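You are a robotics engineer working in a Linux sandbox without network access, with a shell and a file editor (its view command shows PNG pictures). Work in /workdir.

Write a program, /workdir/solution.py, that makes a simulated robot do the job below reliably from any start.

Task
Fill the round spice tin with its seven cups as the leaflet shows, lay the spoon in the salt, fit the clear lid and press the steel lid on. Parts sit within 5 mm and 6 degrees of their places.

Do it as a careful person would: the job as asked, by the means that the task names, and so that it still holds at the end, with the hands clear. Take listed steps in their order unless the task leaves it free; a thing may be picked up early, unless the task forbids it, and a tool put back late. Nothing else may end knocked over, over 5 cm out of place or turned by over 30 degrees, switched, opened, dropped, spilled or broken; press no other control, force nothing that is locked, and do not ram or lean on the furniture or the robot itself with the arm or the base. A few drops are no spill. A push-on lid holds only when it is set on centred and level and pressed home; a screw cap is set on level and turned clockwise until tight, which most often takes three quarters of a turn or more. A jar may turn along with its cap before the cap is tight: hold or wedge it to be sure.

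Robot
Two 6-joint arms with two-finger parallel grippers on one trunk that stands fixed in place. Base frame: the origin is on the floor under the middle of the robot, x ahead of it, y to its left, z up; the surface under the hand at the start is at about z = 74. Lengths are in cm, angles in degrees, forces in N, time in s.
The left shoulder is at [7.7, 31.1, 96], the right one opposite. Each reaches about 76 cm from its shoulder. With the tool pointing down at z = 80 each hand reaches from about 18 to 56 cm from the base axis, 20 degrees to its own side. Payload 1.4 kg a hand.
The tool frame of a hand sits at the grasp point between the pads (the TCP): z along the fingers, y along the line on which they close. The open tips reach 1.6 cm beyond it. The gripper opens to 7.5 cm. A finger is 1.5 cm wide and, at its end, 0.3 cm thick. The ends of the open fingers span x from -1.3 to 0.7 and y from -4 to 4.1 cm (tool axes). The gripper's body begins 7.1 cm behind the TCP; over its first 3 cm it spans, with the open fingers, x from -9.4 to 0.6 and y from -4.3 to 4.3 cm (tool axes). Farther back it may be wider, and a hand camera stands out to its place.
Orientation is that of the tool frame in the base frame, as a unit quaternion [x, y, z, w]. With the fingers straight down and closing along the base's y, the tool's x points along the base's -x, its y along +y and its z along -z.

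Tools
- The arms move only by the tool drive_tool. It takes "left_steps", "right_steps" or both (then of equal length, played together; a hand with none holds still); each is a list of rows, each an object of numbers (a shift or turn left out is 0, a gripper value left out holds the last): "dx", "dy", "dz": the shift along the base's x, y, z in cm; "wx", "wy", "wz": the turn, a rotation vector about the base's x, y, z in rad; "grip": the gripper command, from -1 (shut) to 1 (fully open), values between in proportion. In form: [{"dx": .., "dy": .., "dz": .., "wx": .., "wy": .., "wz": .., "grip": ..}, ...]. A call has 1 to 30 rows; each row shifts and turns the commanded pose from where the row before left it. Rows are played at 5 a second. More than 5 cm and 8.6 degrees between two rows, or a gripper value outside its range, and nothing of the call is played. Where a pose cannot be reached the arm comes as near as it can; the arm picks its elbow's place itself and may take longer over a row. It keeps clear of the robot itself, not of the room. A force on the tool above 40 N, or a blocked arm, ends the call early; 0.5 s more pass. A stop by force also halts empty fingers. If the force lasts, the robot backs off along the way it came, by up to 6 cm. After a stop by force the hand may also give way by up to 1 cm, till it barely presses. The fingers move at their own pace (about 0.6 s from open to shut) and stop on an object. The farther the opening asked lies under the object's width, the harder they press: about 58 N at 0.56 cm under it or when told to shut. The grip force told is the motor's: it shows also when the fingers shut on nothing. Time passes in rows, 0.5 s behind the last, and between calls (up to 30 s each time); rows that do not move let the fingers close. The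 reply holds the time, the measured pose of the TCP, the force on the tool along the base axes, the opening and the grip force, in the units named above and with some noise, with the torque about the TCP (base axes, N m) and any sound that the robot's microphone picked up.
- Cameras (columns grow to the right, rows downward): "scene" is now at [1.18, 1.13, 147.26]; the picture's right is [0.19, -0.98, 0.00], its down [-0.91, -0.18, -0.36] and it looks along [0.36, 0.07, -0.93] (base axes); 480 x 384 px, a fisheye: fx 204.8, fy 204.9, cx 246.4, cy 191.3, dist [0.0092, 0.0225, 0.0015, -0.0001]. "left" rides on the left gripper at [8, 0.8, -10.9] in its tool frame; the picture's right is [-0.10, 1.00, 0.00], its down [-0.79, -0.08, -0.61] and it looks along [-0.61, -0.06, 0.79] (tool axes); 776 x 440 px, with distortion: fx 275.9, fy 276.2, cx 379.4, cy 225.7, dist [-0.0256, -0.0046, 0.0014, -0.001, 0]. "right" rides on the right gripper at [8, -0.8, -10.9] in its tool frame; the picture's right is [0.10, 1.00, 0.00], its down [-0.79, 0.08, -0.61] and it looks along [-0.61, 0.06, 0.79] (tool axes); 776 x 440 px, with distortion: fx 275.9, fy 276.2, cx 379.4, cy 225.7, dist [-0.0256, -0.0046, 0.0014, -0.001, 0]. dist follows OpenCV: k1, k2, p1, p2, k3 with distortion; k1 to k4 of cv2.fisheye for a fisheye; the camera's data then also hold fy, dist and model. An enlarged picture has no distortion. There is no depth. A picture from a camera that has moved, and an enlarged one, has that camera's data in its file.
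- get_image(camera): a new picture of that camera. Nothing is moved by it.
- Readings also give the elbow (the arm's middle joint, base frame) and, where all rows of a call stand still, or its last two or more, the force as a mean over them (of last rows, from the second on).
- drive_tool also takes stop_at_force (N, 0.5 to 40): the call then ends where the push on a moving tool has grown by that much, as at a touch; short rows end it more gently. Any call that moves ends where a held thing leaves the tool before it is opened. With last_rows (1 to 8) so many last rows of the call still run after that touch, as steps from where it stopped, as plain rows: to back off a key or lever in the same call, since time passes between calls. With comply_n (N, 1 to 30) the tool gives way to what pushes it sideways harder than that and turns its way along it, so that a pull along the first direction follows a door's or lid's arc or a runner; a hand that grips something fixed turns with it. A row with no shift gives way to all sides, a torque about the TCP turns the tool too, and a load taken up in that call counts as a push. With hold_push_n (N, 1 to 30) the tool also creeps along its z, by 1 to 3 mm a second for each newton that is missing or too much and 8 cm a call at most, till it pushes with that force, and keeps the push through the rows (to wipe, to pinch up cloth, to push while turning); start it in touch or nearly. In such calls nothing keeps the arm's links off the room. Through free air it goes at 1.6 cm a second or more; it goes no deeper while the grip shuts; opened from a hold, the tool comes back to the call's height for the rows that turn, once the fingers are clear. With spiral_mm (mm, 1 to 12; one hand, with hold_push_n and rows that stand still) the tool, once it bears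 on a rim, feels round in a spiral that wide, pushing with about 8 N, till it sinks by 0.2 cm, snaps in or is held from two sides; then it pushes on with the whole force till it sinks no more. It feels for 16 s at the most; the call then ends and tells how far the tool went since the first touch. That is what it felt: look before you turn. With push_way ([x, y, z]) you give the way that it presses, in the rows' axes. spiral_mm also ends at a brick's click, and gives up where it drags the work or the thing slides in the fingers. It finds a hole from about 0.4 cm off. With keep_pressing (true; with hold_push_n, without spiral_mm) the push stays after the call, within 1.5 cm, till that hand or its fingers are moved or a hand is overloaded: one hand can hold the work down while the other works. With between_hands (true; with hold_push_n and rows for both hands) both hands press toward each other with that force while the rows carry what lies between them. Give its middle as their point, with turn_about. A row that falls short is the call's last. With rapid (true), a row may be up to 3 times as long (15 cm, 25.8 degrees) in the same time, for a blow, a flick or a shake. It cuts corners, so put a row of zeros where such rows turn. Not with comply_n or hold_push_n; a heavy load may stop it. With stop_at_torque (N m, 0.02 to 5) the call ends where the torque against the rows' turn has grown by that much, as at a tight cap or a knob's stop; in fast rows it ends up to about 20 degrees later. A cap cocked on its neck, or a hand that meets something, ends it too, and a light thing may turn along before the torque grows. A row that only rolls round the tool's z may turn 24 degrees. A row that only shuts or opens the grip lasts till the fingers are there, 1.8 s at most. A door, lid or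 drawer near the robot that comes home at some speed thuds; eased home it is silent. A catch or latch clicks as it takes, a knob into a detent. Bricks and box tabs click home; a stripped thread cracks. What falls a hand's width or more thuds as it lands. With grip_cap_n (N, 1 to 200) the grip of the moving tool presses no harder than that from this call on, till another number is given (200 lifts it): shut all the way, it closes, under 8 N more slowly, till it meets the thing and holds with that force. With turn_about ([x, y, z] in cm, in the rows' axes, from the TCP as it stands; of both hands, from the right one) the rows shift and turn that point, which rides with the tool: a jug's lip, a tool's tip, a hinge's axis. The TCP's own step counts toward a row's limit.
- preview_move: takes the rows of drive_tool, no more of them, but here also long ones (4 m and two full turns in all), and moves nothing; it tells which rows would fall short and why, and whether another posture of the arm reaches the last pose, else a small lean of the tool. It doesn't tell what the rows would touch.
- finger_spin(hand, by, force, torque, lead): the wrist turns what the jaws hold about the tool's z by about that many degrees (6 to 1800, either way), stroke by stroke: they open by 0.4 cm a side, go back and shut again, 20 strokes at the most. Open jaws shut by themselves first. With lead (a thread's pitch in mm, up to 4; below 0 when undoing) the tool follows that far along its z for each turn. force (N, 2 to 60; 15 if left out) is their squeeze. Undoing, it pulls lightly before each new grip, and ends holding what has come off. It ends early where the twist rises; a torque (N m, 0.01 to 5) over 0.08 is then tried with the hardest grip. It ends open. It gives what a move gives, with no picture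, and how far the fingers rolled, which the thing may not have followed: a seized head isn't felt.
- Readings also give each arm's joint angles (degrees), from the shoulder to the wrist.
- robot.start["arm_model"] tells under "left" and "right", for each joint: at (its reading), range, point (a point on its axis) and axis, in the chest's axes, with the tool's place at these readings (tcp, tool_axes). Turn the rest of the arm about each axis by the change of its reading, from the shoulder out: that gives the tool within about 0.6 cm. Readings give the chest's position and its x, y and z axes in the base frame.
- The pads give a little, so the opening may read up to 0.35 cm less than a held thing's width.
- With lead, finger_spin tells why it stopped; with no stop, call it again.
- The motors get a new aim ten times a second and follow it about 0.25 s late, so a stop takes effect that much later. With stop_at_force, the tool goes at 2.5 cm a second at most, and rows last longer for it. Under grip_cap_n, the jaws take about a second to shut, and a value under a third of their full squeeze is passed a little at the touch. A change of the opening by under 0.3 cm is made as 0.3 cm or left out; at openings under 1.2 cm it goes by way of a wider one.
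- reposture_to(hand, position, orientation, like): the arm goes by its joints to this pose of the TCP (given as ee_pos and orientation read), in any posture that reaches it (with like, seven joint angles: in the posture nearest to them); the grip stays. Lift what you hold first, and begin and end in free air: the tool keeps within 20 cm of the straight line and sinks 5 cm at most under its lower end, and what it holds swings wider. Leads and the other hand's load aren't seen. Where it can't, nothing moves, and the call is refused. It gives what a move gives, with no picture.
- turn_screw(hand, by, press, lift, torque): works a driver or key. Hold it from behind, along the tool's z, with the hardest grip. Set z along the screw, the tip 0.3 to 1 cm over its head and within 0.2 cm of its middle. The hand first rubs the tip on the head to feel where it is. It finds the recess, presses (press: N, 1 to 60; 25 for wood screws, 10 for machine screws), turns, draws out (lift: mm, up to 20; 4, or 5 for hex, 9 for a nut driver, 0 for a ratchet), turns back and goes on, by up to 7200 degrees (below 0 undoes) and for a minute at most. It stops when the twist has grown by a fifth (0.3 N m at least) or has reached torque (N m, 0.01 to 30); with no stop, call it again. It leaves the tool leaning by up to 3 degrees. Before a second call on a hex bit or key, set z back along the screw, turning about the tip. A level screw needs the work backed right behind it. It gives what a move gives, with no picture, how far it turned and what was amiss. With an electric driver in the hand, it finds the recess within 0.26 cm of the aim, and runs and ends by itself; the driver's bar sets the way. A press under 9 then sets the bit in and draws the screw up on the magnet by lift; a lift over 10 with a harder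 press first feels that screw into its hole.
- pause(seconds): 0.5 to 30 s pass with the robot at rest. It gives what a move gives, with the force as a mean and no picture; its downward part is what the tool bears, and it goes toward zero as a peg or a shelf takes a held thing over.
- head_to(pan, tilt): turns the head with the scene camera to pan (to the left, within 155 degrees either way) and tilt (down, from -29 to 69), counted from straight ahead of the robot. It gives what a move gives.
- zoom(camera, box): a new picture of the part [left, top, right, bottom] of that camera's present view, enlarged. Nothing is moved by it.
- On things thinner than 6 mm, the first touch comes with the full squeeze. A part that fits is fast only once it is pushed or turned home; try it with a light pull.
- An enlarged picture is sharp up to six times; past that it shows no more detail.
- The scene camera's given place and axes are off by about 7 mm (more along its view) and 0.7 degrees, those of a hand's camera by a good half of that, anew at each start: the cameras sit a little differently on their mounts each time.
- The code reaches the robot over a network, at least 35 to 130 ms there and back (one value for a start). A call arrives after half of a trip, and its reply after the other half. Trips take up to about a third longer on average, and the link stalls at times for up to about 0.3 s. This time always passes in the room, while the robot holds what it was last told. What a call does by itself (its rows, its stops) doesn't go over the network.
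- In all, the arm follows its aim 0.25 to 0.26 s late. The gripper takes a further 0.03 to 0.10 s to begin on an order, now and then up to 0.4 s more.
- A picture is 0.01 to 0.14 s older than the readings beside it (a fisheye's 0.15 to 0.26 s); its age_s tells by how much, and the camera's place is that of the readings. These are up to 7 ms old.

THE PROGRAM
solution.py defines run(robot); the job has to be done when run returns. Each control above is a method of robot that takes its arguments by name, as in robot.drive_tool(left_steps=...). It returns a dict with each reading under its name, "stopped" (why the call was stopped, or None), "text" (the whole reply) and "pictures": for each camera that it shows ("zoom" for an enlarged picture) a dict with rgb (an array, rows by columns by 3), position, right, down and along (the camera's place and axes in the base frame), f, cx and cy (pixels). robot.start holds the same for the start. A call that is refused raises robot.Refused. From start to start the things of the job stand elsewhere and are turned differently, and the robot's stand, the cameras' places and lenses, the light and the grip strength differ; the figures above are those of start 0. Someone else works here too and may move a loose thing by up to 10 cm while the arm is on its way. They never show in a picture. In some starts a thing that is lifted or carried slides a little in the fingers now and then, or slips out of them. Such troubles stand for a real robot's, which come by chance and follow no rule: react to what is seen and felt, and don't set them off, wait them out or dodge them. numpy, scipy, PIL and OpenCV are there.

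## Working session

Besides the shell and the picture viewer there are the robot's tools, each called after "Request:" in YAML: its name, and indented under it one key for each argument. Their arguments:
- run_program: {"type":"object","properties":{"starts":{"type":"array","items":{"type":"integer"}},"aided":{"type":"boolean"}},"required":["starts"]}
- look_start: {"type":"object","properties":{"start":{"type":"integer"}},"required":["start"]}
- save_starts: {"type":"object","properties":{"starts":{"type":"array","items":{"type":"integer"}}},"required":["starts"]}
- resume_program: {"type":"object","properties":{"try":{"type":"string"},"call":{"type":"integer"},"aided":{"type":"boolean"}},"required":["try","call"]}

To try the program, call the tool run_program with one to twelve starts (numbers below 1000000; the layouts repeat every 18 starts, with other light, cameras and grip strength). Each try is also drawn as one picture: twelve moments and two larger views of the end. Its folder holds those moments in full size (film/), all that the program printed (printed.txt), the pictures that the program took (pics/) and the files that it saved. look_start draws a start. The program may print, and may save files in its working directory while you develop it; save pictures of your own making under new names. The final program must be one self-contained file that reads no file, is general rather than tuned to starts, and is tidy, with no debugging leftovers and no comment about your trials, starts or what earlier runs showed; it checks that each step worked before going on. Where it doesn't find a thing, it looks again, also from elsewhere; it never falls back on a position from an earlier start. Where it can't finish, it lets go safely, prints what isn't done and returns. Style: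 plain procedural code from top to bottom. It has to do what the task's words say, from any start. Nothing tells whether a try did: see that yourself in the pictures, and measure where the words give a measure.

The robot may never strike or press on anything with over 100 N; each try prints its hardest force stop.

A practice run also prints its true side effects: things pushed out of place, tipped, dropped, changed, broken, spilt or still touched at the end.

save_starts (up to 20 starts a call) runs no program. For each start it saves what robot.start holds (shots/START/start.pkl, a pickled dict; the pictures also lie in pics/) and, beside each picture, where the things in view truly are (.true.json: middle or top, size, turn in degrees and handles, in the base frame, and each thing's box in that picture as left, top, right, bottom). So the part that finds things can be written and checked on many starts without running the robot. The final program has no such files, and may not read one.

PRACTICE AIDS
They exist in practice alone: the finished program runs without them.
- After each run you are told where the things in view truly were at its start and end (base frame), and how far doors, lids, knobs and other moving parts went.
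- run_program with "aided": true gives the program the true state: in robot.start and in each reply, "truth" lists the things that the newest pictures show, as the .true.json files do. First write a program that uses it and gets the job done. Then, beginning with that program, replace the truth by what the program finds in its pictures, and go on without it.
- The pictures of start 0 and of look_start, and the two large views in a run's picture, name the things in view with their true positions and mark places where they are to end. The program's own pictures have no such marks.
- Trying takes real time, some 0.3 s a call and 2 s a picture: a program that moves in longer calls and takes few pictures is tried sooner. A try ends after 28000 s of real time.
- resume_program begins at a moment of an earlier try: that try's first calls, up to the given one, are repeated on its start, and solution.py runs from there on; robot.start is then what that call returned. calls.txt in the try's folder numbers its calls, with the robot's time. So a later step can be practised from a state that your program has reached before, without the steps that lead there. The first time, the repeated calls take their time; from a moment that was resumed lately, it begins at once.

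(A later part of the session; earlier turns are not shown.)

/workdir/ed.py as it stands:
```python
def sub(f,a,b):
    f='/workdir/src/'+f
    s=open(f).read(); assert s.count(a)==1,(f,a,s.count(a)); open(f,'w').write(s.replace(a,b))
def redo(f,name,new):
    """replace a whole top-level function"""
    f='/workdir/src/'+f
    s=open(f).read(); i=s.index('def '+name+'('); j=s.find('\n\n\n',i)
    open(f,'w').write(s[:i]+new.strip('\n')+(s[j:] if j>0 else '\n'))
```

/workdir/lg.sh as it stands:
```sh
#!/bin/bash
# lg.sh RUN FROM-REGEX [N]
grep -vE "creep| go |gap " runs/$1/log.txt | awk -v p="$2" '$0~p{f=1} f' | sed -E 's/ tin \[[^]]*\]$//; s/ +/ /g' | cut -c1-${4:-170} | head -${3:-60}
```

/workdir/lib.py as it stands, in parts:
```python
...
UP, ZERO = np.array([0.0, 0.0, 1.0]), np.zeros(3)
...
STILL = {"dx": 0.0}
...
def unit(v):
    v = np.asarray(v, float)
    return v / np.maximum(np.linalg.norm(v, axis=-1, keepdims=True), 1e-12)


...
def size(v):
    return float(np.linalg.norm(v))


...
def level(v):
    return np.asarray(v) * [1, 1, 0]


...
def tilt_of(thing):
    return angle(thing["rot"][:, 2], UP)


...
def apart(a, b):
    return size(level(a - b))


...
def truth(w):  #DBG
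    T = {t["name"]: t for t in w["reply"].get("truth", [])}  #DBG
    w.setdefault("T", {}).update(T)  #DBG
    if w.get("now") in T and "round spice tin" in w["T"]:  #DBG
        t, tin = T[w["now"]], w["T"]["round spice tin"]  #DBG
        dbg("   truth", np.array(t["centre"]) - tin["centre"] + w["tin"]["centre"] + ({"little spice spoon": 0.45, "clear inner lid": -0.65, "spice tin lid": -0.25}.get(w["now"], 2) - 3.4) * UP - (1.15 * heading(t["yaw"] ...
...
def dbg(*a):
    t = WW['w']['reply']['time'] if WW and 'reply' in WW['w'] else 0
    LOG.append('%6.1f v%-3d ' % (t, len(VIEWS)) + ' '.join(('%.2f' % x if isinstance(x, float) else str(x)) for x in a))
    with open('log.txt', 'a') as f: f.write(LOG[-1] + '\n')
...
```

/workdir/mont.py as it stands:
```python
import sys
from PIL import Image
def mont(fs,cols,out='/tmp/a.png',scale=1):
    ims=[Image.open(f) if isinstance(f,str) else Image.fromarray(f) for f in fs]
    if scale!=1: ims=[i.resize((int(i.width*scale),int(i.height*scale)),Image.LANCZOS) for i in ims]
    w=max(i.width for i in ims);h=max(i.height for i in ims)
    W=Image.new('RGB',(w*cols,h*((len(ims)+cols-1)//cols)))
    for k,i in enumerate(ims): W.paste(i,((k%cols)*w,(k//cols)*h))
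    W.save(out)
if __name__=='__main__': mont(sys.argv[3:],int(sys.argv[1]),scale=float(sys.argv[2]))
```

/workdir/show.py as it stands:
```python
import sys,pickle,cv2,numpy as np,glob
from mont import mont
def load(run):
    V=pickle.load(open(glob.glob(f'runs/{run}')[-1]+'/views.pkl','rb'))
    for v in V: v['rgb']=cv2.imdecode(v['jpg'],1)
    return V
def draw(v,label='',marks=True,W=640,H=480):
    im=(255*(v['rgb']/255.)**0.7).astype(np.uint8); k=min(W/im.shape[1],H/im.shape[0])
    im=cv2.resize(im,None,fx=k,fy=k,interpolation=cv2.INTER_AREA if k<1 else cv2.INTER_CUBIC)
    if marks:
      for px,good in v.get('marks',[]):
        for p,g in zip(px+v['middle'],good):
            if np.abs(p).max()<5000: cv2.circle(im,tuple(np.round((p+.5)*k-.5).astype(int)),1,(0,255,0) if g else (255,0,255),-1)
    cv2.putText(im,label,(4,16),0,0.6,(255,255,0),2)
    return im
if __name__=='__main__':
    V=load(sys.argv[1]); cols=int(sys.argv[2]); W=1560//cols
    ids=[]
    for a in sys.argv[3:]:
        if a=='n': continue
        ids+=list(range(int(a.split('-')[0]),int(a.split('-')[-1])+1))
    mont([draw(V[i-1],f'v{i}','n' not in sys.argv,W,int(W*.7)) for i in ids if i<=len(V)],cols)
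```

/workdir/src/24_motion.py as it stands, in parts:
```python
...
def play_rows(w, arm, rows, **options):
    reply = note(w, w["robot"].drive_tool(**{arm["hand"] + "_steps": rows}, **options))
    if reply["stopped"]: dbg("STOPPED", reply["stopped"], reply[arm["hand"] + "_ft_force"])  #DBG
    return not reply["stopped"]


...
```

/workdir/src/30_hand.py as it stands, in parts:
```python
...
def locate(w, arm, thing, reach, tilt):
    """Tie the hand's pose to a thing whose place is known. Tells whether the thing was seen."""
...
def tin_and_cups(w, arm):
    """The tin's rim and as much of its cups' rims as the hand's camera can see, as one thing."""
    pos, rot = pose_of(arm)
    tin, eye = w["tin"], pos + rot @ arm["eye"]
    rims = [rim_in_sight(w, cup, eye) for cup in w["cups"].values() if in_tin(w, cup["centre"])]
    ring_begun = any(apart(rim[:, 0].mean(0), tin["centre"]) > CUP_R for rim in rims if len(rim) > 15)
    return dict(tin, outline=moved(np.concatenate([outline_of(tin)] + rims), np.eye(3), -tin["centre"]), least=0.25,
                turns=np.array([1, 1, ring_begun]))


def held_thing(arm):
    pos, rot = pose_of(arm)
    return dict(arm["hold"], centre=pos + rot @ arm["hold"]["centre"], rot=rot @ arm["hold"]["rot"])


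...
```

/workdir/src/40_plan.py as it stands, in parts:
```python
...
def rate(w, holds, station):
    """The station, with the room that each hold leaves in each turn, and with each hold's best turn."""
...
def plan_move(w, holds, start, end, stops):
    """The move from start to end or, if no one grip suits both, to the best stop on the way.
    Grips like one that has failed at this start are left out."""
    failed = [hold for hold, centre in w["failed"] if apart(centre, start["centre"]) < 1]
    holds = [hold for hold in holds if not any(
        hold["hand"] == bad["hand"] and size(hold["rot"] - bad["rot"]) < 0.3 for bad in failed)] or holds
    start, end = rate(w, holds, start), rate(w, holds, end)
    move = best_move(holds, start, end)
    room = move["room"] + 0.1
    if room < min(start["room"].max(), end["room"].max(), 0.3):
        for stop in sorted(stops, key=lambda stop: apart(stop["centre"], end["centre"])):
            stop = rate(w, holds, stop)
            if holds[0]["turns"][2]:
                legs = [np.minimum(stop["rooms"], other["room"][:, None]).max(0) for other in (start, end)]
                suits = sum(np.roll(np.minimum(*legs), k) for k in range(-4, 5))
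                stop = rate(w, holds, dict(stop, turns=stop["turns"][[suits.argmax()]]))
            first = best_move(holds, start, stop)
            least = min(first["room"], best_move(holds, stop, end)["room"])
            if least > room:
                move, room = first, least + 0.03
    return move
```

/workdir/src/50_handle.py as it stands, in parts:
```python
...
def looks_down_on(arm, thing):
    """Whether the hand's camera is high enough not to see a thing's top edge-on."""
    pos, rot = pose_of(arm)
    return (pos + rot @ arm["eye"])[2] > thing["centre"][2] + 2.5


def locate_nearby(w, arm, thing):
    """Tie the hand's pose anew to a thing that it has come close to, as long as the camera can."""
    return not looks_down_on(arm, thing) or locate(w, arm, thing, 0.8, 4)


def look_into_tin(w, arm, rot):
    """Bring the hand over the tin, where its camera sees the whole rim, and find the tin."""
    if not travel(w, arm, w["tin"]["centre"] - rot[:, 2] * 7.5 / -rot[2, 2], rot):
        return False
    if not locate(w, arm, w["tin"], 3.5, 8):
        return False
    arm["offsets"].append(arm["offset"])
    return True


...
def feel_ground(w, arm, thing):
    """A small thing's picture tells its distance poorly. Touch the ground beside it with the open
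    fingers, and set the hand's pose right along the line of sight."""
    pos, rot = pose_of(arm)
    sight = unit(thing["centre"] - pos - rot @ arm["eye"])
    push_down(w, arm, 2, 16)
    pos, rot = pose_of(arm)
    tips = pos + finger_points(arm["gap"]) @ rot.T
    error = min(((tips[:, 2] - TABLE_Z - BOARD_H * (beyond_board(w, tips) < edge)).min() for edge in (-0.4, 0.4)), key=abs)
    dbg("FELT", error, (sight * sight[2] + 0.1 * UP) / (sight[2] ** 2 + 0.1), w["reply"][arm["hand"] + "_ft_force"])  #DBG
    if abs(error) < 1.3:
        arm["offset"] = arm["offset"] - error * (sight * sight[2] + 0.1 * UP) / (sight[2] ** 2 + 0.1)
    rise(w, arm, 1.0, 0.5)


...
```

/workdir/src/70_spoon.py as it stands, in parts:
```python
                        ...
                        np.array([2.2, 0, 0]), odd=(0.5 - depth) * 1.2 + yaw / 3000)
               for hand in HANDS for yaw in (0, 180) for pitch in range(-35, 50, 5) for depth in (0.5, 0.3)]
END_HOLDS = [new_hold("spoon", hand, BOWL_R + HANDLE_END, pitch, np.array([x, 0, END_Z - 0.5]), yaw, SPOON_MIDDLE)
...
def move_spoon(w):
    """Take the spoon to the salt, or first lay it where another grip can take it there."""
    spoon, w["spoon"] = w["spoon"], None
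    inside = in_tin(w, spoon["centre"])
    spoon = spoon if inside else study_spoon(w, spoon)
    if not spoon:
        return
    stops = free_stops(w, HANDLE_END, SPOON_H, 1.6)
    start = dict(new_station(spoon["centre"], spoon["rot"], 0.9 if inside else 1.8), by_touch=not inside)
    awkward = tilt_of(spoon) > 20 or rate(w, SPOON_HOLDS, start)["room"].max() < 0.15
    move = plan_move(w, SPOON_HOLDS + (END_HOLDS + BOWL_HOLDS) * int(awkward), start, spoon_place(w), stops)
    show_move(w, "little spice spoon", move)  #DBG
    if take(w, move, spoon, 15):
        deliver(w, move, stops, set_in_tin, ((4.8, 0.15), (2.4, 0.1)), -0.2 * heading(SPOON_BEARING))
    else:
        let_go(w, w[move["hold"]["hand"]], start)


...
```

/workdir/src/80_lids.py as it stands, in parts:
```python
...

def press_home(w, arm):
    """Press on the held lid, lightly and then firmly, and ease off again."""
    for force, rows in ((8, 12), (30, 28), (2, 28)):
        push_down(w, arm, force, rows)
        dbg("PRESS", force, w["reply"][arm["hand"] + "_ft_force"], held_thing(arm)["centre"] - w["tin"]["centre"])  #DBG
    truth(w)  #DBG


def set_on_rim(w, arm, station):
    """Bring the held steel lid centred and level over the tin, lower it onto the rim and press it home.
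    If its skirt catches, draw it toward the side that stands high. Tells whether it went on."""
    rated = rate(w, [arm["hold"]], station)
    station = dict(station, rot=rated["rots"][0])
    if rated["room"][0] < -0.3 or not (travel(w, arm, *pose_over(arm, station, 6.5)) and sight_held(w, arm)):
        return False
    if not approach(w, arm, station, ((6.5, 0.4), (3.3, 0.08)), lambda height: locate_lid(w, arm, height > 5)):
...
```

```bash
cd /workdir && ./lg.sh 028_start56 "==== clear" 75 170; echo; grep -E "PRESS|HEARD|lid down" runs/028_start48/log.txt runs/028_start42/log.txt | cut -c1-170
```

```text
1447.1 v234 ==== clear inner lid right pitch 30 yaw 0 w 2.0 [0.3 0. 2.12] room 0.60 [ 39.2 -49.39 74.71] -30 -> [53.44 -2.21 78.7 ] 60 TIN
1458.7 v235 fingers right [-0.26 0.38 1.16] [0.56]
1458.7 v236 fix [-0.32 0.38 -0.09] [ 0.86 -0.32 -0. ] cover 0.97
1465.7 v237 fix [0.08 0.16 0.01] [0.14 0.1 0. ] cover 0.88
1465.7 v237 stage 3.50 0.11 est [ 39.19 -49.3 78.04]
1465.7 v237 truth [ 39.64 -49.51 74.85] 0 8.00
1468.5 v238 fix [-0.02 -0.02 0.01] [-0.1 -0.09 -0. ] cover 0.81
1468.5 v238 stage 1.60 0.30 est [ 38.96 -49.26 76.01]
1468.5 v238 truth [ 39.64 -49.51 74.85] 0 8.00
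1469.8 v239 fix [ 0.01 0.03 -0.03] [0.08 0.17 0. ] cover 0.81
1469.8 v239 stage 1.60 0.03 est [ 39.18 -49.37 76.27]
1469.8 v239 truth [ 39.64 -49.51 74.85] 0 8.00
1475.6 v239 truth [ 39.74 -49.41 74.95] 0 8.00
1482.2 v239 truth [ 39.84 -49.41 79.55] 0 8.00
1482.2 v240 held [-0.01 0. -0.01] [ 0.07 -0.35 -0. ] cover 0.70 2.06
1488.1 v241 fix [-0.03 -0.26 -0.1 ] [-1.04 0.29 0. ] cover 0.61
1488.1 v242 held [ 0.01 -0. -0. ] [-0.12 0.1 -0. ] cover 0.69 2.06
1488.1 v242 room now 0.59 short 0.15 30.00
1491.7 v243 fix [-0.03 0.22 0.05] [ 0.73 -0.12 -1.66] cover 0.77
1491.7 v244 held [ 0.01 -0. 0.01] [-0.02 -0.29 0. ] cover 0.77 2.06
1491.7 v244 stage 6.50 0.30 est [53.6 -1.94 85.32]
1491.7 v244 truth [53.54 -1.91 85.35] 1 68.00
1495.3 v245 fix [-0.01 -0.01 -0.03] [-0.08 0.06 0.03] cover 0.78
1495.3 v246 held [ 0.01 -0. -0. ] [0.02 0.05 0. ] cover 0.78 2.06
1495.3 v246 stage 6.50 0.08 est [53.46 -2.13 85.23]
1495.3 v246 truth [53.44 -2.11 85.25] 0 69.00
1499.5 v247 fix [ 0.03 -0.13 0.01] [ 0.13 -0.28 -0.12] cover 0.79
1499.5 v247 stage 3.30 0.21 est [53.63 -2.14 82.22]
1499.5 v247 truth [53.64 -2.11 82.25] 0 69.00
1503.9 v248 fix [-0.03 0.03 -0.02] [-0.02 0.05 -0.03] cover 0.77
1503.9 v248 stage 3.30 0.06 est [53.42 -2.17 81.91]
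1503.9 v248 truth [53.44 -2.11 81.95] 1 69.00
1509.6 v248 HELD UP 1.62
1509.6 v248 down [ 0.14 -0.02 1.61] est [53.59 -2.22 80.47]
1509.6 v248 truth [53.64 -2.01 80.55] 5 70.00
1521.3 v249 TIN AGAIN [ 0.03 -0.01 0. ]
1527.3 v250 fix [-0.06 -0.11 -0.05] [-0.9 0.29 -0. ] cover 0.68
1527.3 v251 held [-0.05 0. 0.02] [ 0.55 -4.86 -0. ] cover 0.70 2.06
1527.3 v251 room now 0.48 short 0.15 30.00
1530.9 v252 fix [0.21 0.06 0.02] [ 0.77 -0.17 -0.06] cover 0.82
1530.9 v253 held [0. 0. 0.01] [-0.18 -0.06 0. ] cover 0.74 2.06
1530.9 v253 stage 6.50 0.34 est [53.81 -2.23 85.23]
1530.9 v253 truth [53.77 -2.22 85.25] 0 69.00
1533.5 v254 fix [-0.03 0.02 -0.06] [-0.05 0.08 0.05] cover 0.82
1533.5 v255 held [-0. -0. 0.] [ 0.02 -0.01 -0. ] cover 0.76 2.06
1533.5 v255 stage 6.50 0.14 est [53.49 -2.11 84.99]
1533.5 v255 truth [53.47 -2.12 85.05] 0 70.00
1537.6 v256 fix [-0.15 0.16 0.03] [ 0.05 -0.3 0.31] cover 0.77
1537.6 v256 stage 3.30 0.18 est [53.6 -2.07 82.1 ]
1537.6 v256 truth [53.57 -2.02 82.15] 0 70.00
1543.0 v257 fix [ 0.02 0.02 -0.02] [ 0.07 0.12 -0.09] cover 0.73
1543.0 v257 stage 3.30 0.17 est [53.64 -2.22 81.92]
1543.0 v257 truth [53.67 -2.22 81.95] 0 70.00
1545.3 v258 fix [ 0.01 -0.03 -0.01] [-0.05 -0.05 -0.05] cover 0.76
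1545.3 v258 stage 3.30 0.18 est [53.64 -2.25 82.13]
1545.3 v258 truth [53.67 -2.22 82.15] 0 70.00
1550.7 v259 fix [ 0.04 -0.02 0.05] [-0. 0.02 -0.09] cover 0.76
1550.7 v259 stage 3.30 0.35 est [53.8 -2.17 82.35]
1550.7 v259 truth [53.77 -2.12 82.35] 0 70.00
1560.0 v260 fix [ 0.02 -0.12 0.03] [ 0.03 -0.22 -0. ] cover 0.71
1560.0 v260 stage 0.15 0.13 est [53.6 -2.19 78.71]
1560.0 v260 truth [53.57 -2.12 78.75] 0 70.00
1563.4 v261 fix [ 0.02 -0.08 -0.06] [ 0.04 0.15 -0.01] cover 0.72
1563.4 v261 stage 0.15 0.12 est [53.51 -2.32 78.76]
1563.4 v261 truth [53.57 -2.32 78.75] 1 70.00
1568.7 v262 fix [-0.08 0.18 0.04] [ 0. -0.11 0.15] cover 0.70
1568.7 v262 stage 0.15 0.12 est [53.51 -2.1 78.79]
1568.7 v262 truth [53.57 -2.12 78.75] 0 70.00
1574.0 v263 fix [-0.01 0.01 -0. ] [-0.03 -0.01 -0.07] cover 0.72
1574.0 v263 stage 0.15 0.12 est [53.59 -2.25 78.91]
1574.0 v263 truth [53.57 -2.22 78.95] 0 70.00
1577.4 v263 down [-0.06 -0.03 -0.03] est [53.41 -2.25 78.82]
1577.4 v263 truth [53.57 -2.32 78.85] 0 70.00
1579.2 v263 truth [53.57 -2.32 78.65] 0 70.00
1585.8 v263 truth [53.57 -2.32 78.65] 0 70.00

runs/028_start48/log.txt:1680.8 v233 lid down [-0.   -0.09 -0.31] [-0.59  0.14] [-2.4, -0.2, -0.4]
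runs/028_start48/log.txt:1684.1 v233 PRESS 8 [1.9, 0.9, 7.9] [ 0.06 -0.09 -0.07]
runs/028_start48/log.txt:1690.3 v233 HEARD  snap
runs/028_start48/log.txt:1690.3 v233 PRESS 30 [-1.8, -0.8, 28.7] [ 0.12 -0.11 -0.51]
runs/028_start48/log.txt:1696.5 v233 PRESS 2 [0.2, -0.3, 3.9] [ 0.11 -0.14 -0.17]
runs/028_start42/log.txt:1660.8 v259 lid down [ 0.02 -0.1   0.07] [0.12 0.09] [0.8, -0.6, 1.7]
runs/028_start42/log.txt:1664.1 v259 PRESS 8 [3.9, 0.1, 7.4] [0.01 0.03 0.4 ]
runs/028_start42/log.txt:1670.2 v259 HEARD  snap
runs/028_start42/log.txt:1670.2 v259 PRESS 30 [-10.9, -1.5, 28.8] [ 0.04 -0.   -0.04]
runs/028_start42/log.txt:1676.4 v259 PRESS 2 [-4.7, -0.8, 4.4] [ 0.   -0.03  0.31]
```

```bash
cd /workdir && grep -E "PRESS|HEARD" runs/*/log.txt | sed -E 's/ +/ /g; s/runs\///; s/\/log.txt//' | cut -c1-130 | tail -70; grep -A12 "lid down" runs/028_start56/log.txt | cut -c1-150 | tail -14
```

```text
020_start18:2008.2 v16 PRESS 13.80 [ 0.8 -1.41 1.67] [-2.4, 2.6, 13.8]
020_start18:2009.2 v16 PRESS 14.50 [ 0.87 -1.52 1.67] [-3.0, 3.4, 14.5]
020_start18:2010.1 v16 PRESS 14.60 [ 0.99 -1.6 1.66] [-4.1, 3.7, 14.6]
020_start18:2011.1 v16 PRESS 15.80 [ 1.05 -1.74 1.64] [-2.7, 2.8, 15.8]
020_start18:2012.1 v16 PRESS 15.70 [ 1.14 -1.83 1.63] [-3.5, 4.0, 15.7]
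020_start18:2013.1 v16 PRESS 15.00 [ 1.2 -2. 1.64] [-3.6, 2.1, 15.0]
020_start18:2014.1 v16 PRESS 16.10 [ 1.28 -2.05 1.62] [-3.4, 5.0, 16.1]
020_start18:2015.0 v16 PRESS 17.20 [ 1.36 -2.16 1.61] [-5.4, 6.2, 17.2]
020_start18:2016.0 v16 PRESS 16.70 [ 1.5 -2.35 1.64] [-3.7, 3.5, 16.7]
020_start18:2017.0 v16 PRESS 17.70 [ 1.54 -2.49 1.6 ] [-3.4, 4.6, 17.7]
020_start18:2018.0 v16 PRESS 18.20 [ 1.66 -2.58 1.57] [-5.8, 5.0, 18.2]
020_start18:2019.0 v16 PRESS 17.50 [ 1.77 -2.72 1.56] [-4.7, 4.8, 17.5]
020_start18:2020.0 v16 PRESS 18.20 [ 1.85 -2.89 1.57] [-4.4, 6.2, 18.2]
020_start18:2020.9 v16 PRESS 19.10 [ 1.94 -3.04 1.55] [-5.3, 4.6, 19.1]
020_start18:2021.9 v16 PRESS 19.30 [ 2.1 -3.14 1.56] [-3.5, 6.0, 19.3]
020_start18:2022.9 v16 PRESS 19.20 [ 2.19 -3.29 1.56] [-5.1, 6.2, 19.2]
020_start18:2023.9 v16 PRESS 19.10 [ 2.29 -3.44 1.56] [-5.3, 5.9, 19.1]
020_start18:2024.9 v16 PRESS 19.70 [ 2.44 -3.65 1.53] [-4.4, 5.5, 19.7]
020_start18:2025.8 v16 PRESS 19.70 [ 2.51 -3.79 1.53] [-5.3, 5.6, 19.7]
020_start18:2026.8 v16 PRESS 19.60 [ 2.62 -3.94 1.54] [-4.8, 6.6, 19.6]
020_start18:2027.8 v16 PRESS 19.70 [ 2.73 -4.06 1.52] [-5.5, 5.7, 19.7]
020_start18:2028.8 v16 PRESS 19.40 [ 2.83 -4.23 1.49] [-4.1, 5.5, 19.4]
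020_start18:2029.8 v16 PRESS 19.90 [ 2.93 -4.41 1.51] [-5.9, 6.8, 19.9]
020_start18:2030.8 v16 PRESS 20.20 [ 3.08 -4.59 1.51] [-4.8, 5.1, 20.2]
020_start18:2031.7 v16 PRESS 20.10 [ 3.15 -4.7 1.48] [-5.2, 7.1, 20.1]
020_start18:2032.7 v16 PRESS 20.40 [ 3.28 -4.88 1.48] [-3.8, 6.3, 20.4]
020_start18:2033.7 v16 PRESS 21.20 [ 3.37 -5.06 1.45] [-5.2, 6.5, 21.2]
021_start18:1858.2 v5 PRESS 2 [0.2, 0.1, 5.4] [ 0.03 -0.04 1.77]
021_start18:1863.9 v5 PRESS 10 [1.2, -0.6, 12.3] [-0.03 0.03 1.71]
021_start18:1869.6 v5 PRESS 20 [-0.5, -2.3, 21.1] [-0.01 0.05 1.57]
021_start18:1875.2 v5 PRESS 30 [-3.2, -5.1, 30.1] [-0.12 0.06 1.18]
021_start18:1880.9 v5 PRESS 30 [-3.0, -5.1, 31.3] [-0.12 0.07 1.15]
021_start18:1886.6 v5 PRESS 2 [-1.6, -2.7, 5.7] [0.03 0.06 1.79]
022_start18:1853.4 v5 HEARD heard: pop
022_start18:1864.1 v5 HEARD heard: snap
022_start18:1864.1 v5 PRESS 30 [-3.8, -5.2, 29.3] [-0.03 -0.04 1.35]
022_start18:1870.7 v5 PRESS 2 [-2.6, -1.8, 2.2] [-0.01 -0.08 1.69]
022_start18:1881.4 v5 PRESS 30 [-1.9, -3.8, 29.2] [-0.04 -0. 1.36]
022_start18:1888.0 v5 PRESS 2 [0.5, -1.4, 4.2] [-0.04 -0.03 1.68]
024_start18:1883.5 v5 HEARD heard: pop
024_start18:2017.9 v5 HEARD heard: snap
025_start26:1176.5 v192 HEARD snap
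025_start26:1176.5 v192 PRESS 8 [1.5, 2.7, 6.7] [-0.03 -0.09 0.23]
025_start26:1182.7 v192 PRESS 30 [-5.9, 0.8, 28.7] [ 0.03 -0.11 -0.05]
025_start26:1188.9 v192 PRESS 2 [-2.5, 0.2, 4.4] [ 0.05 -0.1 0.23]
025_start27: 906.7 v139 HEARD thud
025_start27:1350.4 v201 PRESS 8 [1.2, -0.6, 6.8] [0.15 0.07 0.1 ]
025_start27:1356.5 v201 HEARD snap
025_start27:1356.5 v201 PRESS 30 [-9.7, -4.4, 28.9] [ 0.23 0.14 -0.48]
025_start27:1362.7 v201 PRESS 2 [-6.6, -3.5, 4.5] [ 0.2 0.12 -0.17]
025_start40:1309.8 v233 HEARD snap
025_start40:1309.8 v233 PRESS 8 [2.4, 1.6, 6.5] [-0.09 -0.03 0.26]
025_start40:1316.0 v233 PRESS 30 [-4.2, -2.1, 29.8] [-0.08 0.05 -0.03]
025_start40:1322.3 v233 PRESS 2 [-4.3, -2.2, 6.0] [-0.03 -0.04 0.25]
025_start41:1911.1 v281 PRESS 8 [-1.6, -1.3, 7.3] [0.05 0.09 0.28]
025_start41:1917.3 v281 HEARD snap
025_start41:1917.3 v281 PRESS 30 [-11.7, -3.9, 29.2] [ 0.06 0.08 -0.35]
025_start41:1923.5 v281 PRESS 2 [-8.0, -2.8, 4.9] [0.06 0.04 0.17]
028_start42:1664.1 v259 PRESS 8 [3.9, 0.1, 7.4] [0.01 0.03 0.4 ]
028_start42:1670.2 v259 HEARD snap
028_start42:1670.2 v259 PRESS 30 [-10.9, -1.5, 28.8] [ 0.04 -0. -0.04]
028_start42:1676.4 v259 PRESS 2 [-4.7, -0.8, 4.4] [ 0. -0.03 0.31]
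028_start48:1684.1 v233 PRESS 8 [1.9, 0.9, 7.9] [ 0.06 -0.09 -0.07]
028_start48:1690.3 v233 HEARD snap
028_start48:1690.3 v233 PRESS 30 [-1.8, -0.8, 28.7] [ 0.12 -0.11 -0.51]
028_start48:1696.5 v233 PRESS 2 [0.2, -0.3, 3.9] [ 0.11 -0.14 -0.17]
028_start56:1650.0 v273 HEARD snap
028_start56:1650.0 v273 PRESS 8 [0.5, 0.9, 6.7] [-0.03 0.06 0.17]
028_start56:1656.2 v273 PRESS 30 [-8.3, -4.5, 19.3] [ 4.83 2.86 -0.13]
028_start56:1662.5 v273 PRESS 2 [1.7, 1.1, 4.9] [4.75 2.87 0.13]
1646.8 v273 lid down [ 0.04  0.08 -0.05] [ 0.18 -0.13] [-1.7, -1.8, -1.2]
1646.8 v273    truth [53.55 -2.22 81.25] 0 116.00 tin [53.5, -2.0, 77.4]
1650.0 v273 HEARD  snap
1650.0 v273 PRESS 8 [0.5, 0.9, 6.7] [-0.03  0.06  0.17]
1656.2 v273 PRESS 30 [-8.3, -4.5, 19.3] [ 4.83  2.86 -0.13]
1662.5 v273 PRESS 2 [1.7, 1.1, 4.9] [4.75 2.87 0.13]
1662.5 v273    truth [53.55 -2.22 81.15] 0 115.00 tin [58.3, 0.8, 77.4]
1664.2 v273 gap 4.00 3.97 0.00 [1.3, 1.3, 4.8]
1664.2 v273    truth [53.55 -2.22 81.15] 0 115.00 tin [58.3, 0.8, 77.4]
1665.4 v273   creep [0.3  0.14 0.4 ] [3.4 3.  3.8]
1666.4 v273   creep [0.67 0.42 0.79] [1.7 1.6 2.5]
1667.6 v273   creep [1.06 0.59 1.21] [4.4 3.  1.4]
1668.8 v273   creep [0.91 0.55 1.27] [2.4 2.2 1. ]
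```

```bash
cd /workdir && cp -r src old/src_v6 && python3 - <<'EOF'
from ed import *
redo('80_lids.py','press_home','''
def press_home(w, arm):
    """Press on the held lid, step by step harder till it snaps or the tin slides, and ease off again.
    The push leans toward the shoulder, since the soft arm bends outward under it."""
    start = arm["pos"]
    way = -unit(UP + 0.2 * unit(level(start - arm["shoulder"])))
    for force in (8, 12, 17, 23, 30):
        push_down(w, arm, force, 14, way)
        dbg("PRESS", force, w["reply"][arm["hand"] + "_ft_force"], held_thing(arm)["centre"] - w["tin"]["centre"])  #DBG
        if w["snapped"] and force > 8 or apart(arm["pos"], start) > 0.8:
            break
    push_down(w, arm, 2, 28, way)
    dbg("PRESS", 2, w["reply"][arm["hand"] + "_ft_force"], held_thing(arm)["centre"] - w["tin"]["centre"])  #DBG
    truth(w)  #DBG
''')
redo('24_motion.py','push_down','''
def push_down(w, arm, force, rows, way=-UP):
    """Let the tool sink till it pushes with this force."""
    return play_rows(w, arm, [STILL] * rows, hold_push_n=force, push_way=way.tolist())
''')
sub('70_spoon.py','for pitch in range(-35, 50, 5) for depth','for pitch in range(-10, 50, 5) for depth')
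sub('70_spoon.py','awkward = tilt_of(spoon) > 20 or rate','awkward = bool(w["failed"]) or tilt_of(spoon) > 20 or rate')
sub('40_plan.py','''    Grips like one that has failed at this start are left out."""
    failed = [hold for hold, centre in w["failed"] if apart(centre, start["centre"]) < 1]
    holds = [hold for hold in holds if not any(
        hold["hand"] == bad["hand"] and size(hold["rot"] - bad["rot"]) < 0.3 for bad in failed)] or holds
    start, end = rate(w, holds, start), rate(w, holds, end)
''','''    Grips like one that has failed at this start count for less."""
    failed = [hold for hold, centre in w["failed"] if apart(centre, start["centre"]) < 1]
    start, end = rate(w, holds, start), rate(w, holds, end)
    start["room"] -= [0.4 * sum(hold["hand"] == bad["hand"] and size(hold["rot"] - bad["rot"]) < 0.3 for bad in failed)
                      for hold in holds]
''')
sub('50_handle.py','''    return not looks_down_on(arm, thing) or locate(w, arm, thing, 0.8, 4)''',
'''    return not looks_down_on(arm, thing) or locate(w, arm, thing, 0.8, 4) or locate(w, arm, thing, 2.0, 8)''')
sub('50_handle.py','''    if not locate(w, arm, w["tin"], 3.5, 8):''','''    if not locate(w, arm, tin_and_cups(w, arm), 3.5, 8):''')
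sub('30_hand.py','least=0.25,','least=0.44,')
EOF
grep -n "push_down" src/*.py; python3 build.py --lib; python3 t18.py; cat t39.py | head -50
```

```text
src/24_motion.py:106:def push_down(w, arm, force, rows, way=-UP):
src/50_handle.py:66:    push_down(w, arm, 2, 16)
src/50_handle.py:159:        push_down(w, arm, 2, 16)
src/80_lids.py:39:        push_down(w, arm, force, 14, way)
src/80_lids.py:43:    push_down(w, arm, 2, 28, way)
0 0 r0/30 l180/15 r-40/30 l140/30 > r y-180 p-5 0.46 > [0.47, 0.47] 0s
1 0 l0/30 r-180/30 r-140/30 l140/30 > r y-180 p10 0.27 > [0.29, 0.31] 0s
20 59 l-180/30 l140/30 l-140/30 r-60/35 > lE y90 p45 0.58 > l y0 p45 0.33 > [0.33, 0.33] 12s
2 59 l-180/30 l140/30 l-140/30 r-60/35 > lE y90 p30 0.47 > l y0 p45 0.33 > [0.33, 0.33] 12s
3 0 l0/30 r-180/30 r140/30 l40/30 > l y0 p30 0.31 > [0.31, 0.31] 0s
4 14 l0/30 r-180/30 r-140/30 l40/30 > r y-180 p-5 0.46 > [0.47, 0.47] 0s
5 0 l0/30 l40/30 l-40/30 r120/40 > l y0 p25 0.50 > r y-180 p0 0.38 > [0.37, 0.36] 4s
24 55 l0/30 l-40/30 r40/30 r120/30 > rB y-30 p40 -0.06 > r y0 p30 0.20 > [0.2, 0.2] 11s
6 55 l0/30 l-40/30 r40/30 r120/30 > rB y-30 p40 0.09 > r y0 p30 0.20 > [0.2, 0.2] 12s
7 0 r-180/30 l20/30 l140/30 r-140/30 > r y-180 p0 0.40 > [0.4, 0.44] 0s
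9 31 l0/30 l-160/30 r40/30 r-40/25 > rE y90 p30 0.60 > r y-180 p5 0.34 > [0.34, 0.39] 14s
10 15 l100/40 > rB y-180 p-30 0.17 > l y0 p40 0.19 > [0.32, 0.32] 14s
11 0 l-180/30 l0/25 l40/30 r-140/30 > l y0 p25 0.28 > [0.3, 0.31] 0s
12 0 l40/35 r-20/40 l100/30 r-60/35 > rE y-90 p-20 -0.07 > r y-180 p0 0.40 > [0.4, 0.44] 10s
13 12 l0/30 l-160/30 l-40/30 r40/30 > l y-180 p10 0.40 > r y-180 p10 0.19 > [0.18, 0.17] 4s
14 0 l0/30 r-180/30 r140/30 r-140/30 > r y-180 p-5 0.45 > [0.44, 0.43] 0s
15 13 l0/30 r-180/30 r140/30 l40/30 > r y-180 p10 0.27 > [0.29, 0.31] 0s
16 0 l-180/30 r0/30 r-40/30 l-140/30 > l y0 p-5 0.58 > r y-180 p0 0.40 > [0.4, 0.44] 4s
17 0 l0/30 r-180/30 r-140/30 l40/30 > r y-180 p-5 0.46 > [0.47, 0.47] 0s
from lib import *
import lib,pickle,time,sys
from multiprocessing import Pool
D=pickle.load(open('/tmp/first.pkl','rb'))
def both(w,eye):
    tin=w['tin']; rims=[rim_in_sight(w,c,eye) for c in w['cups'].values()]
    rb=any(apart(r[:,0].mean(0),tin['centre'])>CUP_R for r in rims if len(r)>15)
    return dict(tin,outline=moved(np.concatenate([outline_of(tin)]+rims),np.eye(3),-tin['centre']),turns=np.array([1,1,rb]))
def job(d):
    P=d['P']; view=new_view(dict(rgb=P['rgb'],f=P['f'],cx=P['middle'][0],cy=P['middle'][1]),P['eye'],P['axes'])
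    w={'tin':new_thing('tin',d['tin']),'cups':{n:new_thing('cup',p) for n,p in d['cups'].items()}}
    T=both(w,P['eye']); lim=lambda r,t,th:np.r_[r,r,.7*r+.1,t*th['turns']]
    a=fit_thing(view,w['tin'],lim(3.5,8,w['tin'])); a2=fit_thing(view,dict(T,centre=a['centre'],rot=a['rot']),lim(.8,4,T))
    t0=time.time(); b=fit_thing(view,T,lim(3.5,8,T)); t=time.time()-t0; b2=fit_thing(view,b,lim(.8,4,T))
    return d['run'][-2:],d['v'],d['name'],len(d['cups']),round(a['cover'],2),round(a2['cover'],2),round(b['cover'],2),round(b2['cover'],2),round(size(a['centre']-b['centre']),2),round(t,2)
R=Pool(2).map(job,D)
for r in R:
    if r[8]>0.25 or r[7]<0.5: print(r)
print(np.percentile([r[6] for r in R],[0,2,5,25,50]),np.mean([r[9] for r in R]))
```

```bash
cd /workdir && diff -r old/src_v6 src; grep -E "====.*spoon|FELT" runs/*_start{12,30,48}/log.txt | sed -E 's/ +/ /g' | cut -c1-190
```

```text
diff -r old/src_v6/24_motion.py src/24_motion.py
106c106
< def push_down(w, arm, force, rows, **options):
---
> def push_down(w, arm, force, rows, way=-UP):
108c108
<     return play_rows(w, arm, [STILL] * rows, hold_push_n=force, push_way=[0, 0, -1], **options)
---
>     return play_rows(w, arm, [STILL] * rows, hold_push_n=force, push_way=way.tolist())
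diff -r old/src_v6/30_hand.py src/30_hand.py
74c74
<     return dict(tin, outline=moved(np.concatenate([outline_of(tin)] + rims), np.eye(3), -tin["centre"]), least=0.25,
---
>     return dict(tin, outline=moved(np.concatenate([outline_of(tin)] + rims), np.eye(3), -tin["centre"]), least=0.44,
diff -r old/src_v6/40_plan.py src/40_plan.py
110c110
<     Grips like one that has failed at this start are left out."""
---
>     Grips like one that has failed at this start count for less."""
112,113d111
<     holds = [hold for hold in holds if not any(
<         hold["hand"] == bad["hand"] and size(hold["rot"] - bad["rot"]) < 0.3 for bad in failed)] or holds
114a113,114
>     start["room"] -= [0.4 * sum(hold["hand"] == bad["hand"] and size(hold["rot"] - bad["rot"]) < 0.3 for bad in failed)
>                       for hold in holds]
diff -r old/src_v6/50_handle.py src/50_handle.py
44c44
<     return not looks_down_on(arm, thing) or locate(w, arm, thing, 0.8, 4)
---
>     return not looks_down_on(arm, thing) or locate(w, arm, thing, 0.8, 4) or locate(w, arm, thing, 2.0, 8)
51c51
<     if not locate(w, arm, w["tin"], 3.5, 8):
---
>     if not locate(w, arm, tin_and_cups(w, arm), 3.5, 8):
diff -r old/src_v6/70_spoon.py src/70_spoon.py
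8c8
<                for hand in HANDS for yaw in (0, 180) for pitch in range(-35, 50, 5) for depth in (0.5, 0.3)]
---
>                for hand in HANDS for yaw in (0, 180) for pitch in range(-10, 50, 5) for depth in (0.5, 0.3)]
80c80
<     awkward = tilt_of(spoon) > 20 or rate(w, SPOON_HOLDS, start)["room"].max() < 0.15
---
>     awkward = bool(w["failed"]) or tilt_of(spoon) > 20 or rate(w, SPOON_HOLDS, start)["room"].max() < 0.15
diff -r old/src_v6/80_lids.py src/80_lids.py
34,36c34,39
<     """Press on the held lid, lightly and then firmly, and ease off again."""
<     for force, rows in ((8, 12), (30, 28), (2, 28)):
<         push_down(w, arm, force, rows)
---
>     """Press on the held lid, step by step harder till it snaps or the tin slides, and ease off again.
>     The push leans toward the shoulder, since the soft arm bends outward under it."""
>     start = arm["pos"]
>     way = -unit(UP + 0.2 * unit(level(start - arm["shoulder"])))
>     for force in (8, 12, 17, 23, 30):
>         push_down(w, arm, force, 14, way)
37a41,44
>         if w["snapped"] and force > 8 or apart(arm["pos"], start) > 0.8:
>             break
>     push_down(w, arm, 2, 28, way)
>     dbg("PRESS", 2, w["reply"][arm["hand"] + "_ft_force"], held_thing(arm)["centre"] - w["tin"]["centre"])  #DBG
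runs/028_start48/log.txt: 879.2 v141 ==== little spice spoon right pitch -15 yaw -180 w 0.8 [-2.13 0. 0.53] room -0.22 [22.63 -9.03 74.85] 166 -> [ 37.78 -24.12 77.35] -90 TIN
runs/028_start48/log.txt: 939.6 v144 FELT -0.20 [-0.44 0.07 1. ] [-0.7, -0.6, 5.9]
runs/028_start48/log.txt:1004.5 v146 ==== little spice spoon right pitch -15 yaw -90 w 4.4 [-0.1 -1.15 1.1 ] room 0.40 [22.65 -9.19 74.85] 144 -> [39.47 -3.59 75.7 ] -145 STOP
runs/028_start48/log.txt:1043.7 v149 FELT -0.35 [-0.14 -0.26 1. ] [-0.5, -0.8, 4.4]
runs/028_start48/log.txt:1120.0 v153 ==== little spice spoon right pitch -5 yaw -180 w 0.8 [-2.19 0. 0.91] room 0.46 [40.06 -3.44 75.65] -142 -> [ 37.75 -24.1 77.35] -90 TIN
runs/028_start48/log.txt:1162.1 v157 FELT -0.18 [-0.44 -0.39 1. ] [-0.2, -0.8, 4.1]
runs/028_start48/log.txt:1234.2 v168 ==== little spice spoon right pitch 5 yaw -180 w 0.8 [-2.19 0. 1.29] room -0.11 [ 35.71 -24.25 77.46] -77 -> [ 36.77 -23.35 77.35] -90 TIN
runs/028_start48/log.txt:1296.4 v174 ==== little spice spoon right pitch 25 yaw 0 w 0.8 [1.99 0. 0.17] room 0.13 [ 36.77 -24.81 77.74] -24 -> [ 36.93 -24.04 77.35] -90 TINgrep: runs/*_start12/log.txt: No such file or directory
grep: runs/*_start30/log.txt: No such file or directory
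```

```bash
cd /workdir && ./lg.sh 028_start48 "^1120.0" 95 160
```

```text
1120.0 v152 fingers left [ 0.17 -0.19 0.31] [0.54]
1120.0 v153 fix [-0.1 0.64 -0.14] [0. 0. 0.] cover 0.84
1120.0 v153 spoon [39.15 -4.15 75.2 ] yaw -142.29 pitch/roll [0. 0.]
1120.0 v153 ==== little spice spoon right pitch -5 yaw -180 w 0.8 [-2.19 0. 0.91] room 0.46 [40.06 -3.44 75.65] -142 -> [ 37.75 -24.1 77.35] -90 TIN
1143.9 v154 fix [ 0.39 -0.47 0.15] [-3.3 2.4 4.15] cover 0.76
1152.3 v155 fix [-0.1 -0.08 -0.36] [ 0.54 -1.72 -0.53] cover 0.77
1152.3 v155 stage 3.50 0.40 est [39.77 -3.38 78.65]
1152.3 v155 truth [40.06 -3.47 75.65] 0 -146.00
1155.7 v156 fix [-0.12 0.11 0.03] [ 0.27 -0.97 0.12] cover 0.72
1155.7 v156 stage 1.60 0.34 est [39.79 -3.55 76.91]
1155.7 v156 truth [40.06 -3.47 75.65] 0 -146.00
1158.0 v157 fix [ 0.09 -0.05 -0.02] [ 0.09 -0.24 -0.05] cover 0.73
1158.0 v157 stage 1.60 0.04 est [40.07 -3.48 77.19]
1158.0 v157 truth [40.06 -3.47 75.65] 0 -146.00
1162.1 v157 FELT -0.18 [-0.44 -0.39 1. ] [-0.2, -0.8, 4.1]
1169.9 v157 truth [40.16 -3.47 75.75] 0 -146.00
1176.7 v157 truth [40.26 -3.37 80.25] 0 -146.00
1176.7 v158 held [-0.1 -0.01 -0.29] [-0.76 5.57 -0. ] cover 0.45 0.75
1180.4 v159 fix [0.06 0. 0.42] [-2.93 0.45 0. ] cover 0.86
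1180.4 v160 held [-0.33 0.05 0.38] [-0.4 4.02 0. ] cover 0.48 0.75
1180.4 v160 room now 0.23 short 0.15 -90.00
1187.0 v161 fix [ 0.01 -0.02 0.06] [0.26 0.14 0.11] cover 0.74
1187.0 v162 held [-0.14 0. 0.1 ] [-0.04 -1.65 -0. ] cover 0.52 0.75
1187.0 v162 stage 4.80 0.10 est [ 37.7 -23.91 81.99]
1187.0 v162 truth [ 37.81 -24.36 82.85] 9 -90.00
1190.1 v163 fix [-0.02 -0.09 -0.02] [ 0.16 -0.04 -0.15] cover 0.75
1190.1 v163 stage 2.40 0.09 est [ 37.71 -23.95 79.71]
1190.1 v163 truth [ 37.81 -24.36 80.55] 7 -90.00
1195.7 v164 fix [-0.02 0.01 0.03] [-0.11 0.14 0.06] cover 0.75
1195.7 v164 stage 0.15 0.20 est [ 37.86 -24.21 77.81]
1195.7 v164 truth [ 37.91 -24.66 78.75] 8 -90.00
1201.3 v165 fix [ 0.03 -0.03 0.09] [-0.35 -0.17 0.11] cover 0.73
1201.3 v165 stage 0.15 0.36 est [ 37.94 -24.43 77.71]
1201.3 v165 truth [ 38.01 -24.86 78.65] 9 -90.00
1206.9 v166 fix [-0. -0.14 0.06] [-0.02 -0.16 -0.11] cover 0.73
1206.9 v166 stage 0.15 0.22 est [ 37.89 -24.26 77.76]
1206.9 v166 truth [ 38.01 -24.76 78.65] 8 -90.00
1212.5 v167 fix [ 0.06 -0.05 0.08] [-0.18 -0.02 -0.03] cover 0.73
1212.5 v167 stage 0.15 0.33 est [ 37.95 -24.38 77.72]
1212.5 v167 truth [ 38.01 -24.86 78.65] 8 -90.00
1218.0 v167 down [-0.17 0.32 -0.56] est [ 37.57 -23.74 76.98]
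1218.0 v167 truth [ 37.61 -24.36 77.85] 17 -90.00
1220.0 v167 truth [ 37.43 -24.16 77.95] 36 -91.00
1224.3 v167 STOPPED stopped in row 2 (right hand): the held thing left the tool; the commanded pose is now the measured one [-0.8, 0.5, -2.4]
1224.3 v167 truth [ 35.97 -24.49 78.05] 35 -78.00
1234.2 v168 cups [0.16 0.16 0.09 0.13 0.06 0.05 0.14] [5 6 0 3 1 2 4] [0.69 0.69 0.87 0.97 1. 1. 0.76] [ 0.05 -0.05 -0.01]
1234.2 v168 standing 0.69 0.69 1 [-0.62 0.42 -2.5 ]
1234.2 v168 standing 0.69 0.92 15 [-2.95 5.16 -2.5 ]
1234.2 v168 standing 0.87 0.90 1 [ 2.94 4.97 -2.5 ]
1234.2 v168 standing 0.97 0.91 2 [ 5.66 -0.18 -2.5 ]
1234.2 v168 standing 1.00 0.99 0 [ 2.93 -5.07 -2.5 ]
1234.2 v168 standing 1.00 1.00 0 [-2.9 -4.93 -2.5 ]
1234.2 v168 standing 0.76 0.95 2 [-5.94 -0.1 -2.5 ]
1234.2 v168 flat? 0.57 [-0.78 -0.78 -0.04] -75.00
1234.2 v168 in salt? 0.73 [-1.07 -0.9 0.11] -76.87 27.57
1234.2 v168 SURVEY [ 37.4 -24.92 80.8 ] 0.88 sal [-0.62 0.42] 0.69 fen [-0.09 0.19] 0.92 chi [0.08 0.01] 0.90 tur [-0.07 -0.18] 0.91 cum [ 0.06 -0.11] 0.99 cor 
1234.2 v168 ==== little spice spoon right pitch 5 yaw -180 w 0.8 [-2.19 0. 1.29] room -0.11 [ 35.71 -24.25 77.46] -77 -> [ 36.77 -23.35 77.35] -90 TIN
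1249.7 v169 fix [ 0.32 -0.36 0.64] [ 1.86 -0.77 -0. ] cover 0.83
1261.2 v170 fix [ 0.02 0.88 -0.3 ] [-4.74 0.49 0.17] cover 0.73
1261.2 v170 stage 4.40 0.85 est [ 35.61 -23.63 81.16]
1261.2 v170 truth [ 35.7 -24.31 77.95] 19 -75.00
1265.8 v171 fix [-0.14 -0.1 -0.03] [ 0.15 0.46 -0. ] cover 0.68
1265.8 v171 stage 4.40 0.21 est [ 35.66 -24.45 81.82]
1265.8 v171 truth [ 35.7 -24.31 77.95] 19 -75.00
1267.3 v172 fix [ 0.02 -0.07 -0.02] [-0.17 -0.03 -0.31] cover 0.70
1267.3 v172 stage 4.40 0.13 est [ 35.81 -24.37 81.89]
1267.3 v172 truth [ 35.7 -24.31 77.95] 19 -75.00
1271.1 v173 fix [-0. -0.05 0.04] [0.04 0.04 0.03] cover 0.69
1271.1 v173 stage 1.70 0.14 est [ 35.58 -24.29 78.97]
1271.1 v173 truth [ 35.7 -24.31 77.95] 19 -75.00
1276.8 v173 truth [ 36.75 -24.76 77.85] 19 -56.00
1278.7 v173 truth [ 36.95 -24.83 77.95] 20 -25.00
1286.7 v173 truth [ 36.95 -24.83 77.95] 20 -25.00
1296.4 v174 cups [0.24 0.11 0.11 0.1 0.04 0.08 0.14] [6 5 1 2 0 3 4] [0.66 0.81 0.9 0.97 1. 0.98 0.79] [ 0.06 -0.06 0. ]
1296.4 v174 standing 0.66 0.67 1 [-0.46 -0.26 -2.5 ]
1296.4 v174 standing 0.81 0.99 1 [-2.95 5.15 -2.5 ]
1296.4 v174 standing 0.90 0.91 1 [ 2.94 4.98 -2.5 ]
1296.4 v174 standing 0.97 0.89 2 [ 5.68 -0.18 -2.5 ]
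1296.4 v174 standing 1.00 0.99 0 [ 2.95 -5.07 -2.5 ]
1296.4 v174 standing 0.98 0.99 0 [-2.91 -4.96 -2.5 ]
1296.4 v174 standing 0.79 0.96 1 [-5.96 -0.25 -2.5 ]
1296.4 v174 flat? 0.43 [-0.03 -0.77 0.01] -99.43
1296.4 v174 in salt? 0.91 [-0.17 -0.77 0.39] -23.71 25.70
1296.4 v174 SURVEY [ 37.39 -24.93 80.8 ] 0.90 sal [-0.46 -0.26] 0.67 fen [-0.09 0.19] 0.99 chi [0.08 0.02] 0.91 tur [-0.05 -0.18] 0.89 cum [ 0.09 -0.11] 0.99 co
1296.4 v174 ==== little spice spoon right pitch 25 yaw 0 w 0.8 [1.99 0. 0.17] room 0.13 [ 36.77 -24.81 77.74] -24 -> [ 36.93 -24.04 77.35] -90 TIN
1332.9 v175 fix [ 0.05 -0.51 0.35] [-2.1 -0.16 -0. ] cover 0.71
1343.6 v176 fix [-0.3 0.29 -0.22] [ 0.41 0.84 -0.98] cover 0.78
1343.6 v176 stage 4.40 0.41 est [ 36.55 -24.44 81.95]
1343.6 v176 truth [ 36.95 -24.84 77.95] 20 -25.00
1345.0 v177 fix [-0.02 0.13 -0.05] [-0.02 0.08 0.09] cover 0.78
1345.0 v177 stage 4.40 0.18 est [ 36.81 -24.64 82.28]
1345.0 v177 truth [ 36.95 -24.84 77.95] 20 -25.00
1348.6 v178 fix [ 0.01 -0.14 0.03] [ 0.1 -0.04 -0.07] cover 0.79
1348.6 v178 stage 4.40 0.17 est [ 36.94 -24.83 82.12]
1348.6 v178 truth [ 36.95 -24.84 77.95] 20 -25.00
```

```bash
cd /workdir && python3 show.py 028_start48 3 156 157 159 161 162 165
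```

```text
(no output)
```

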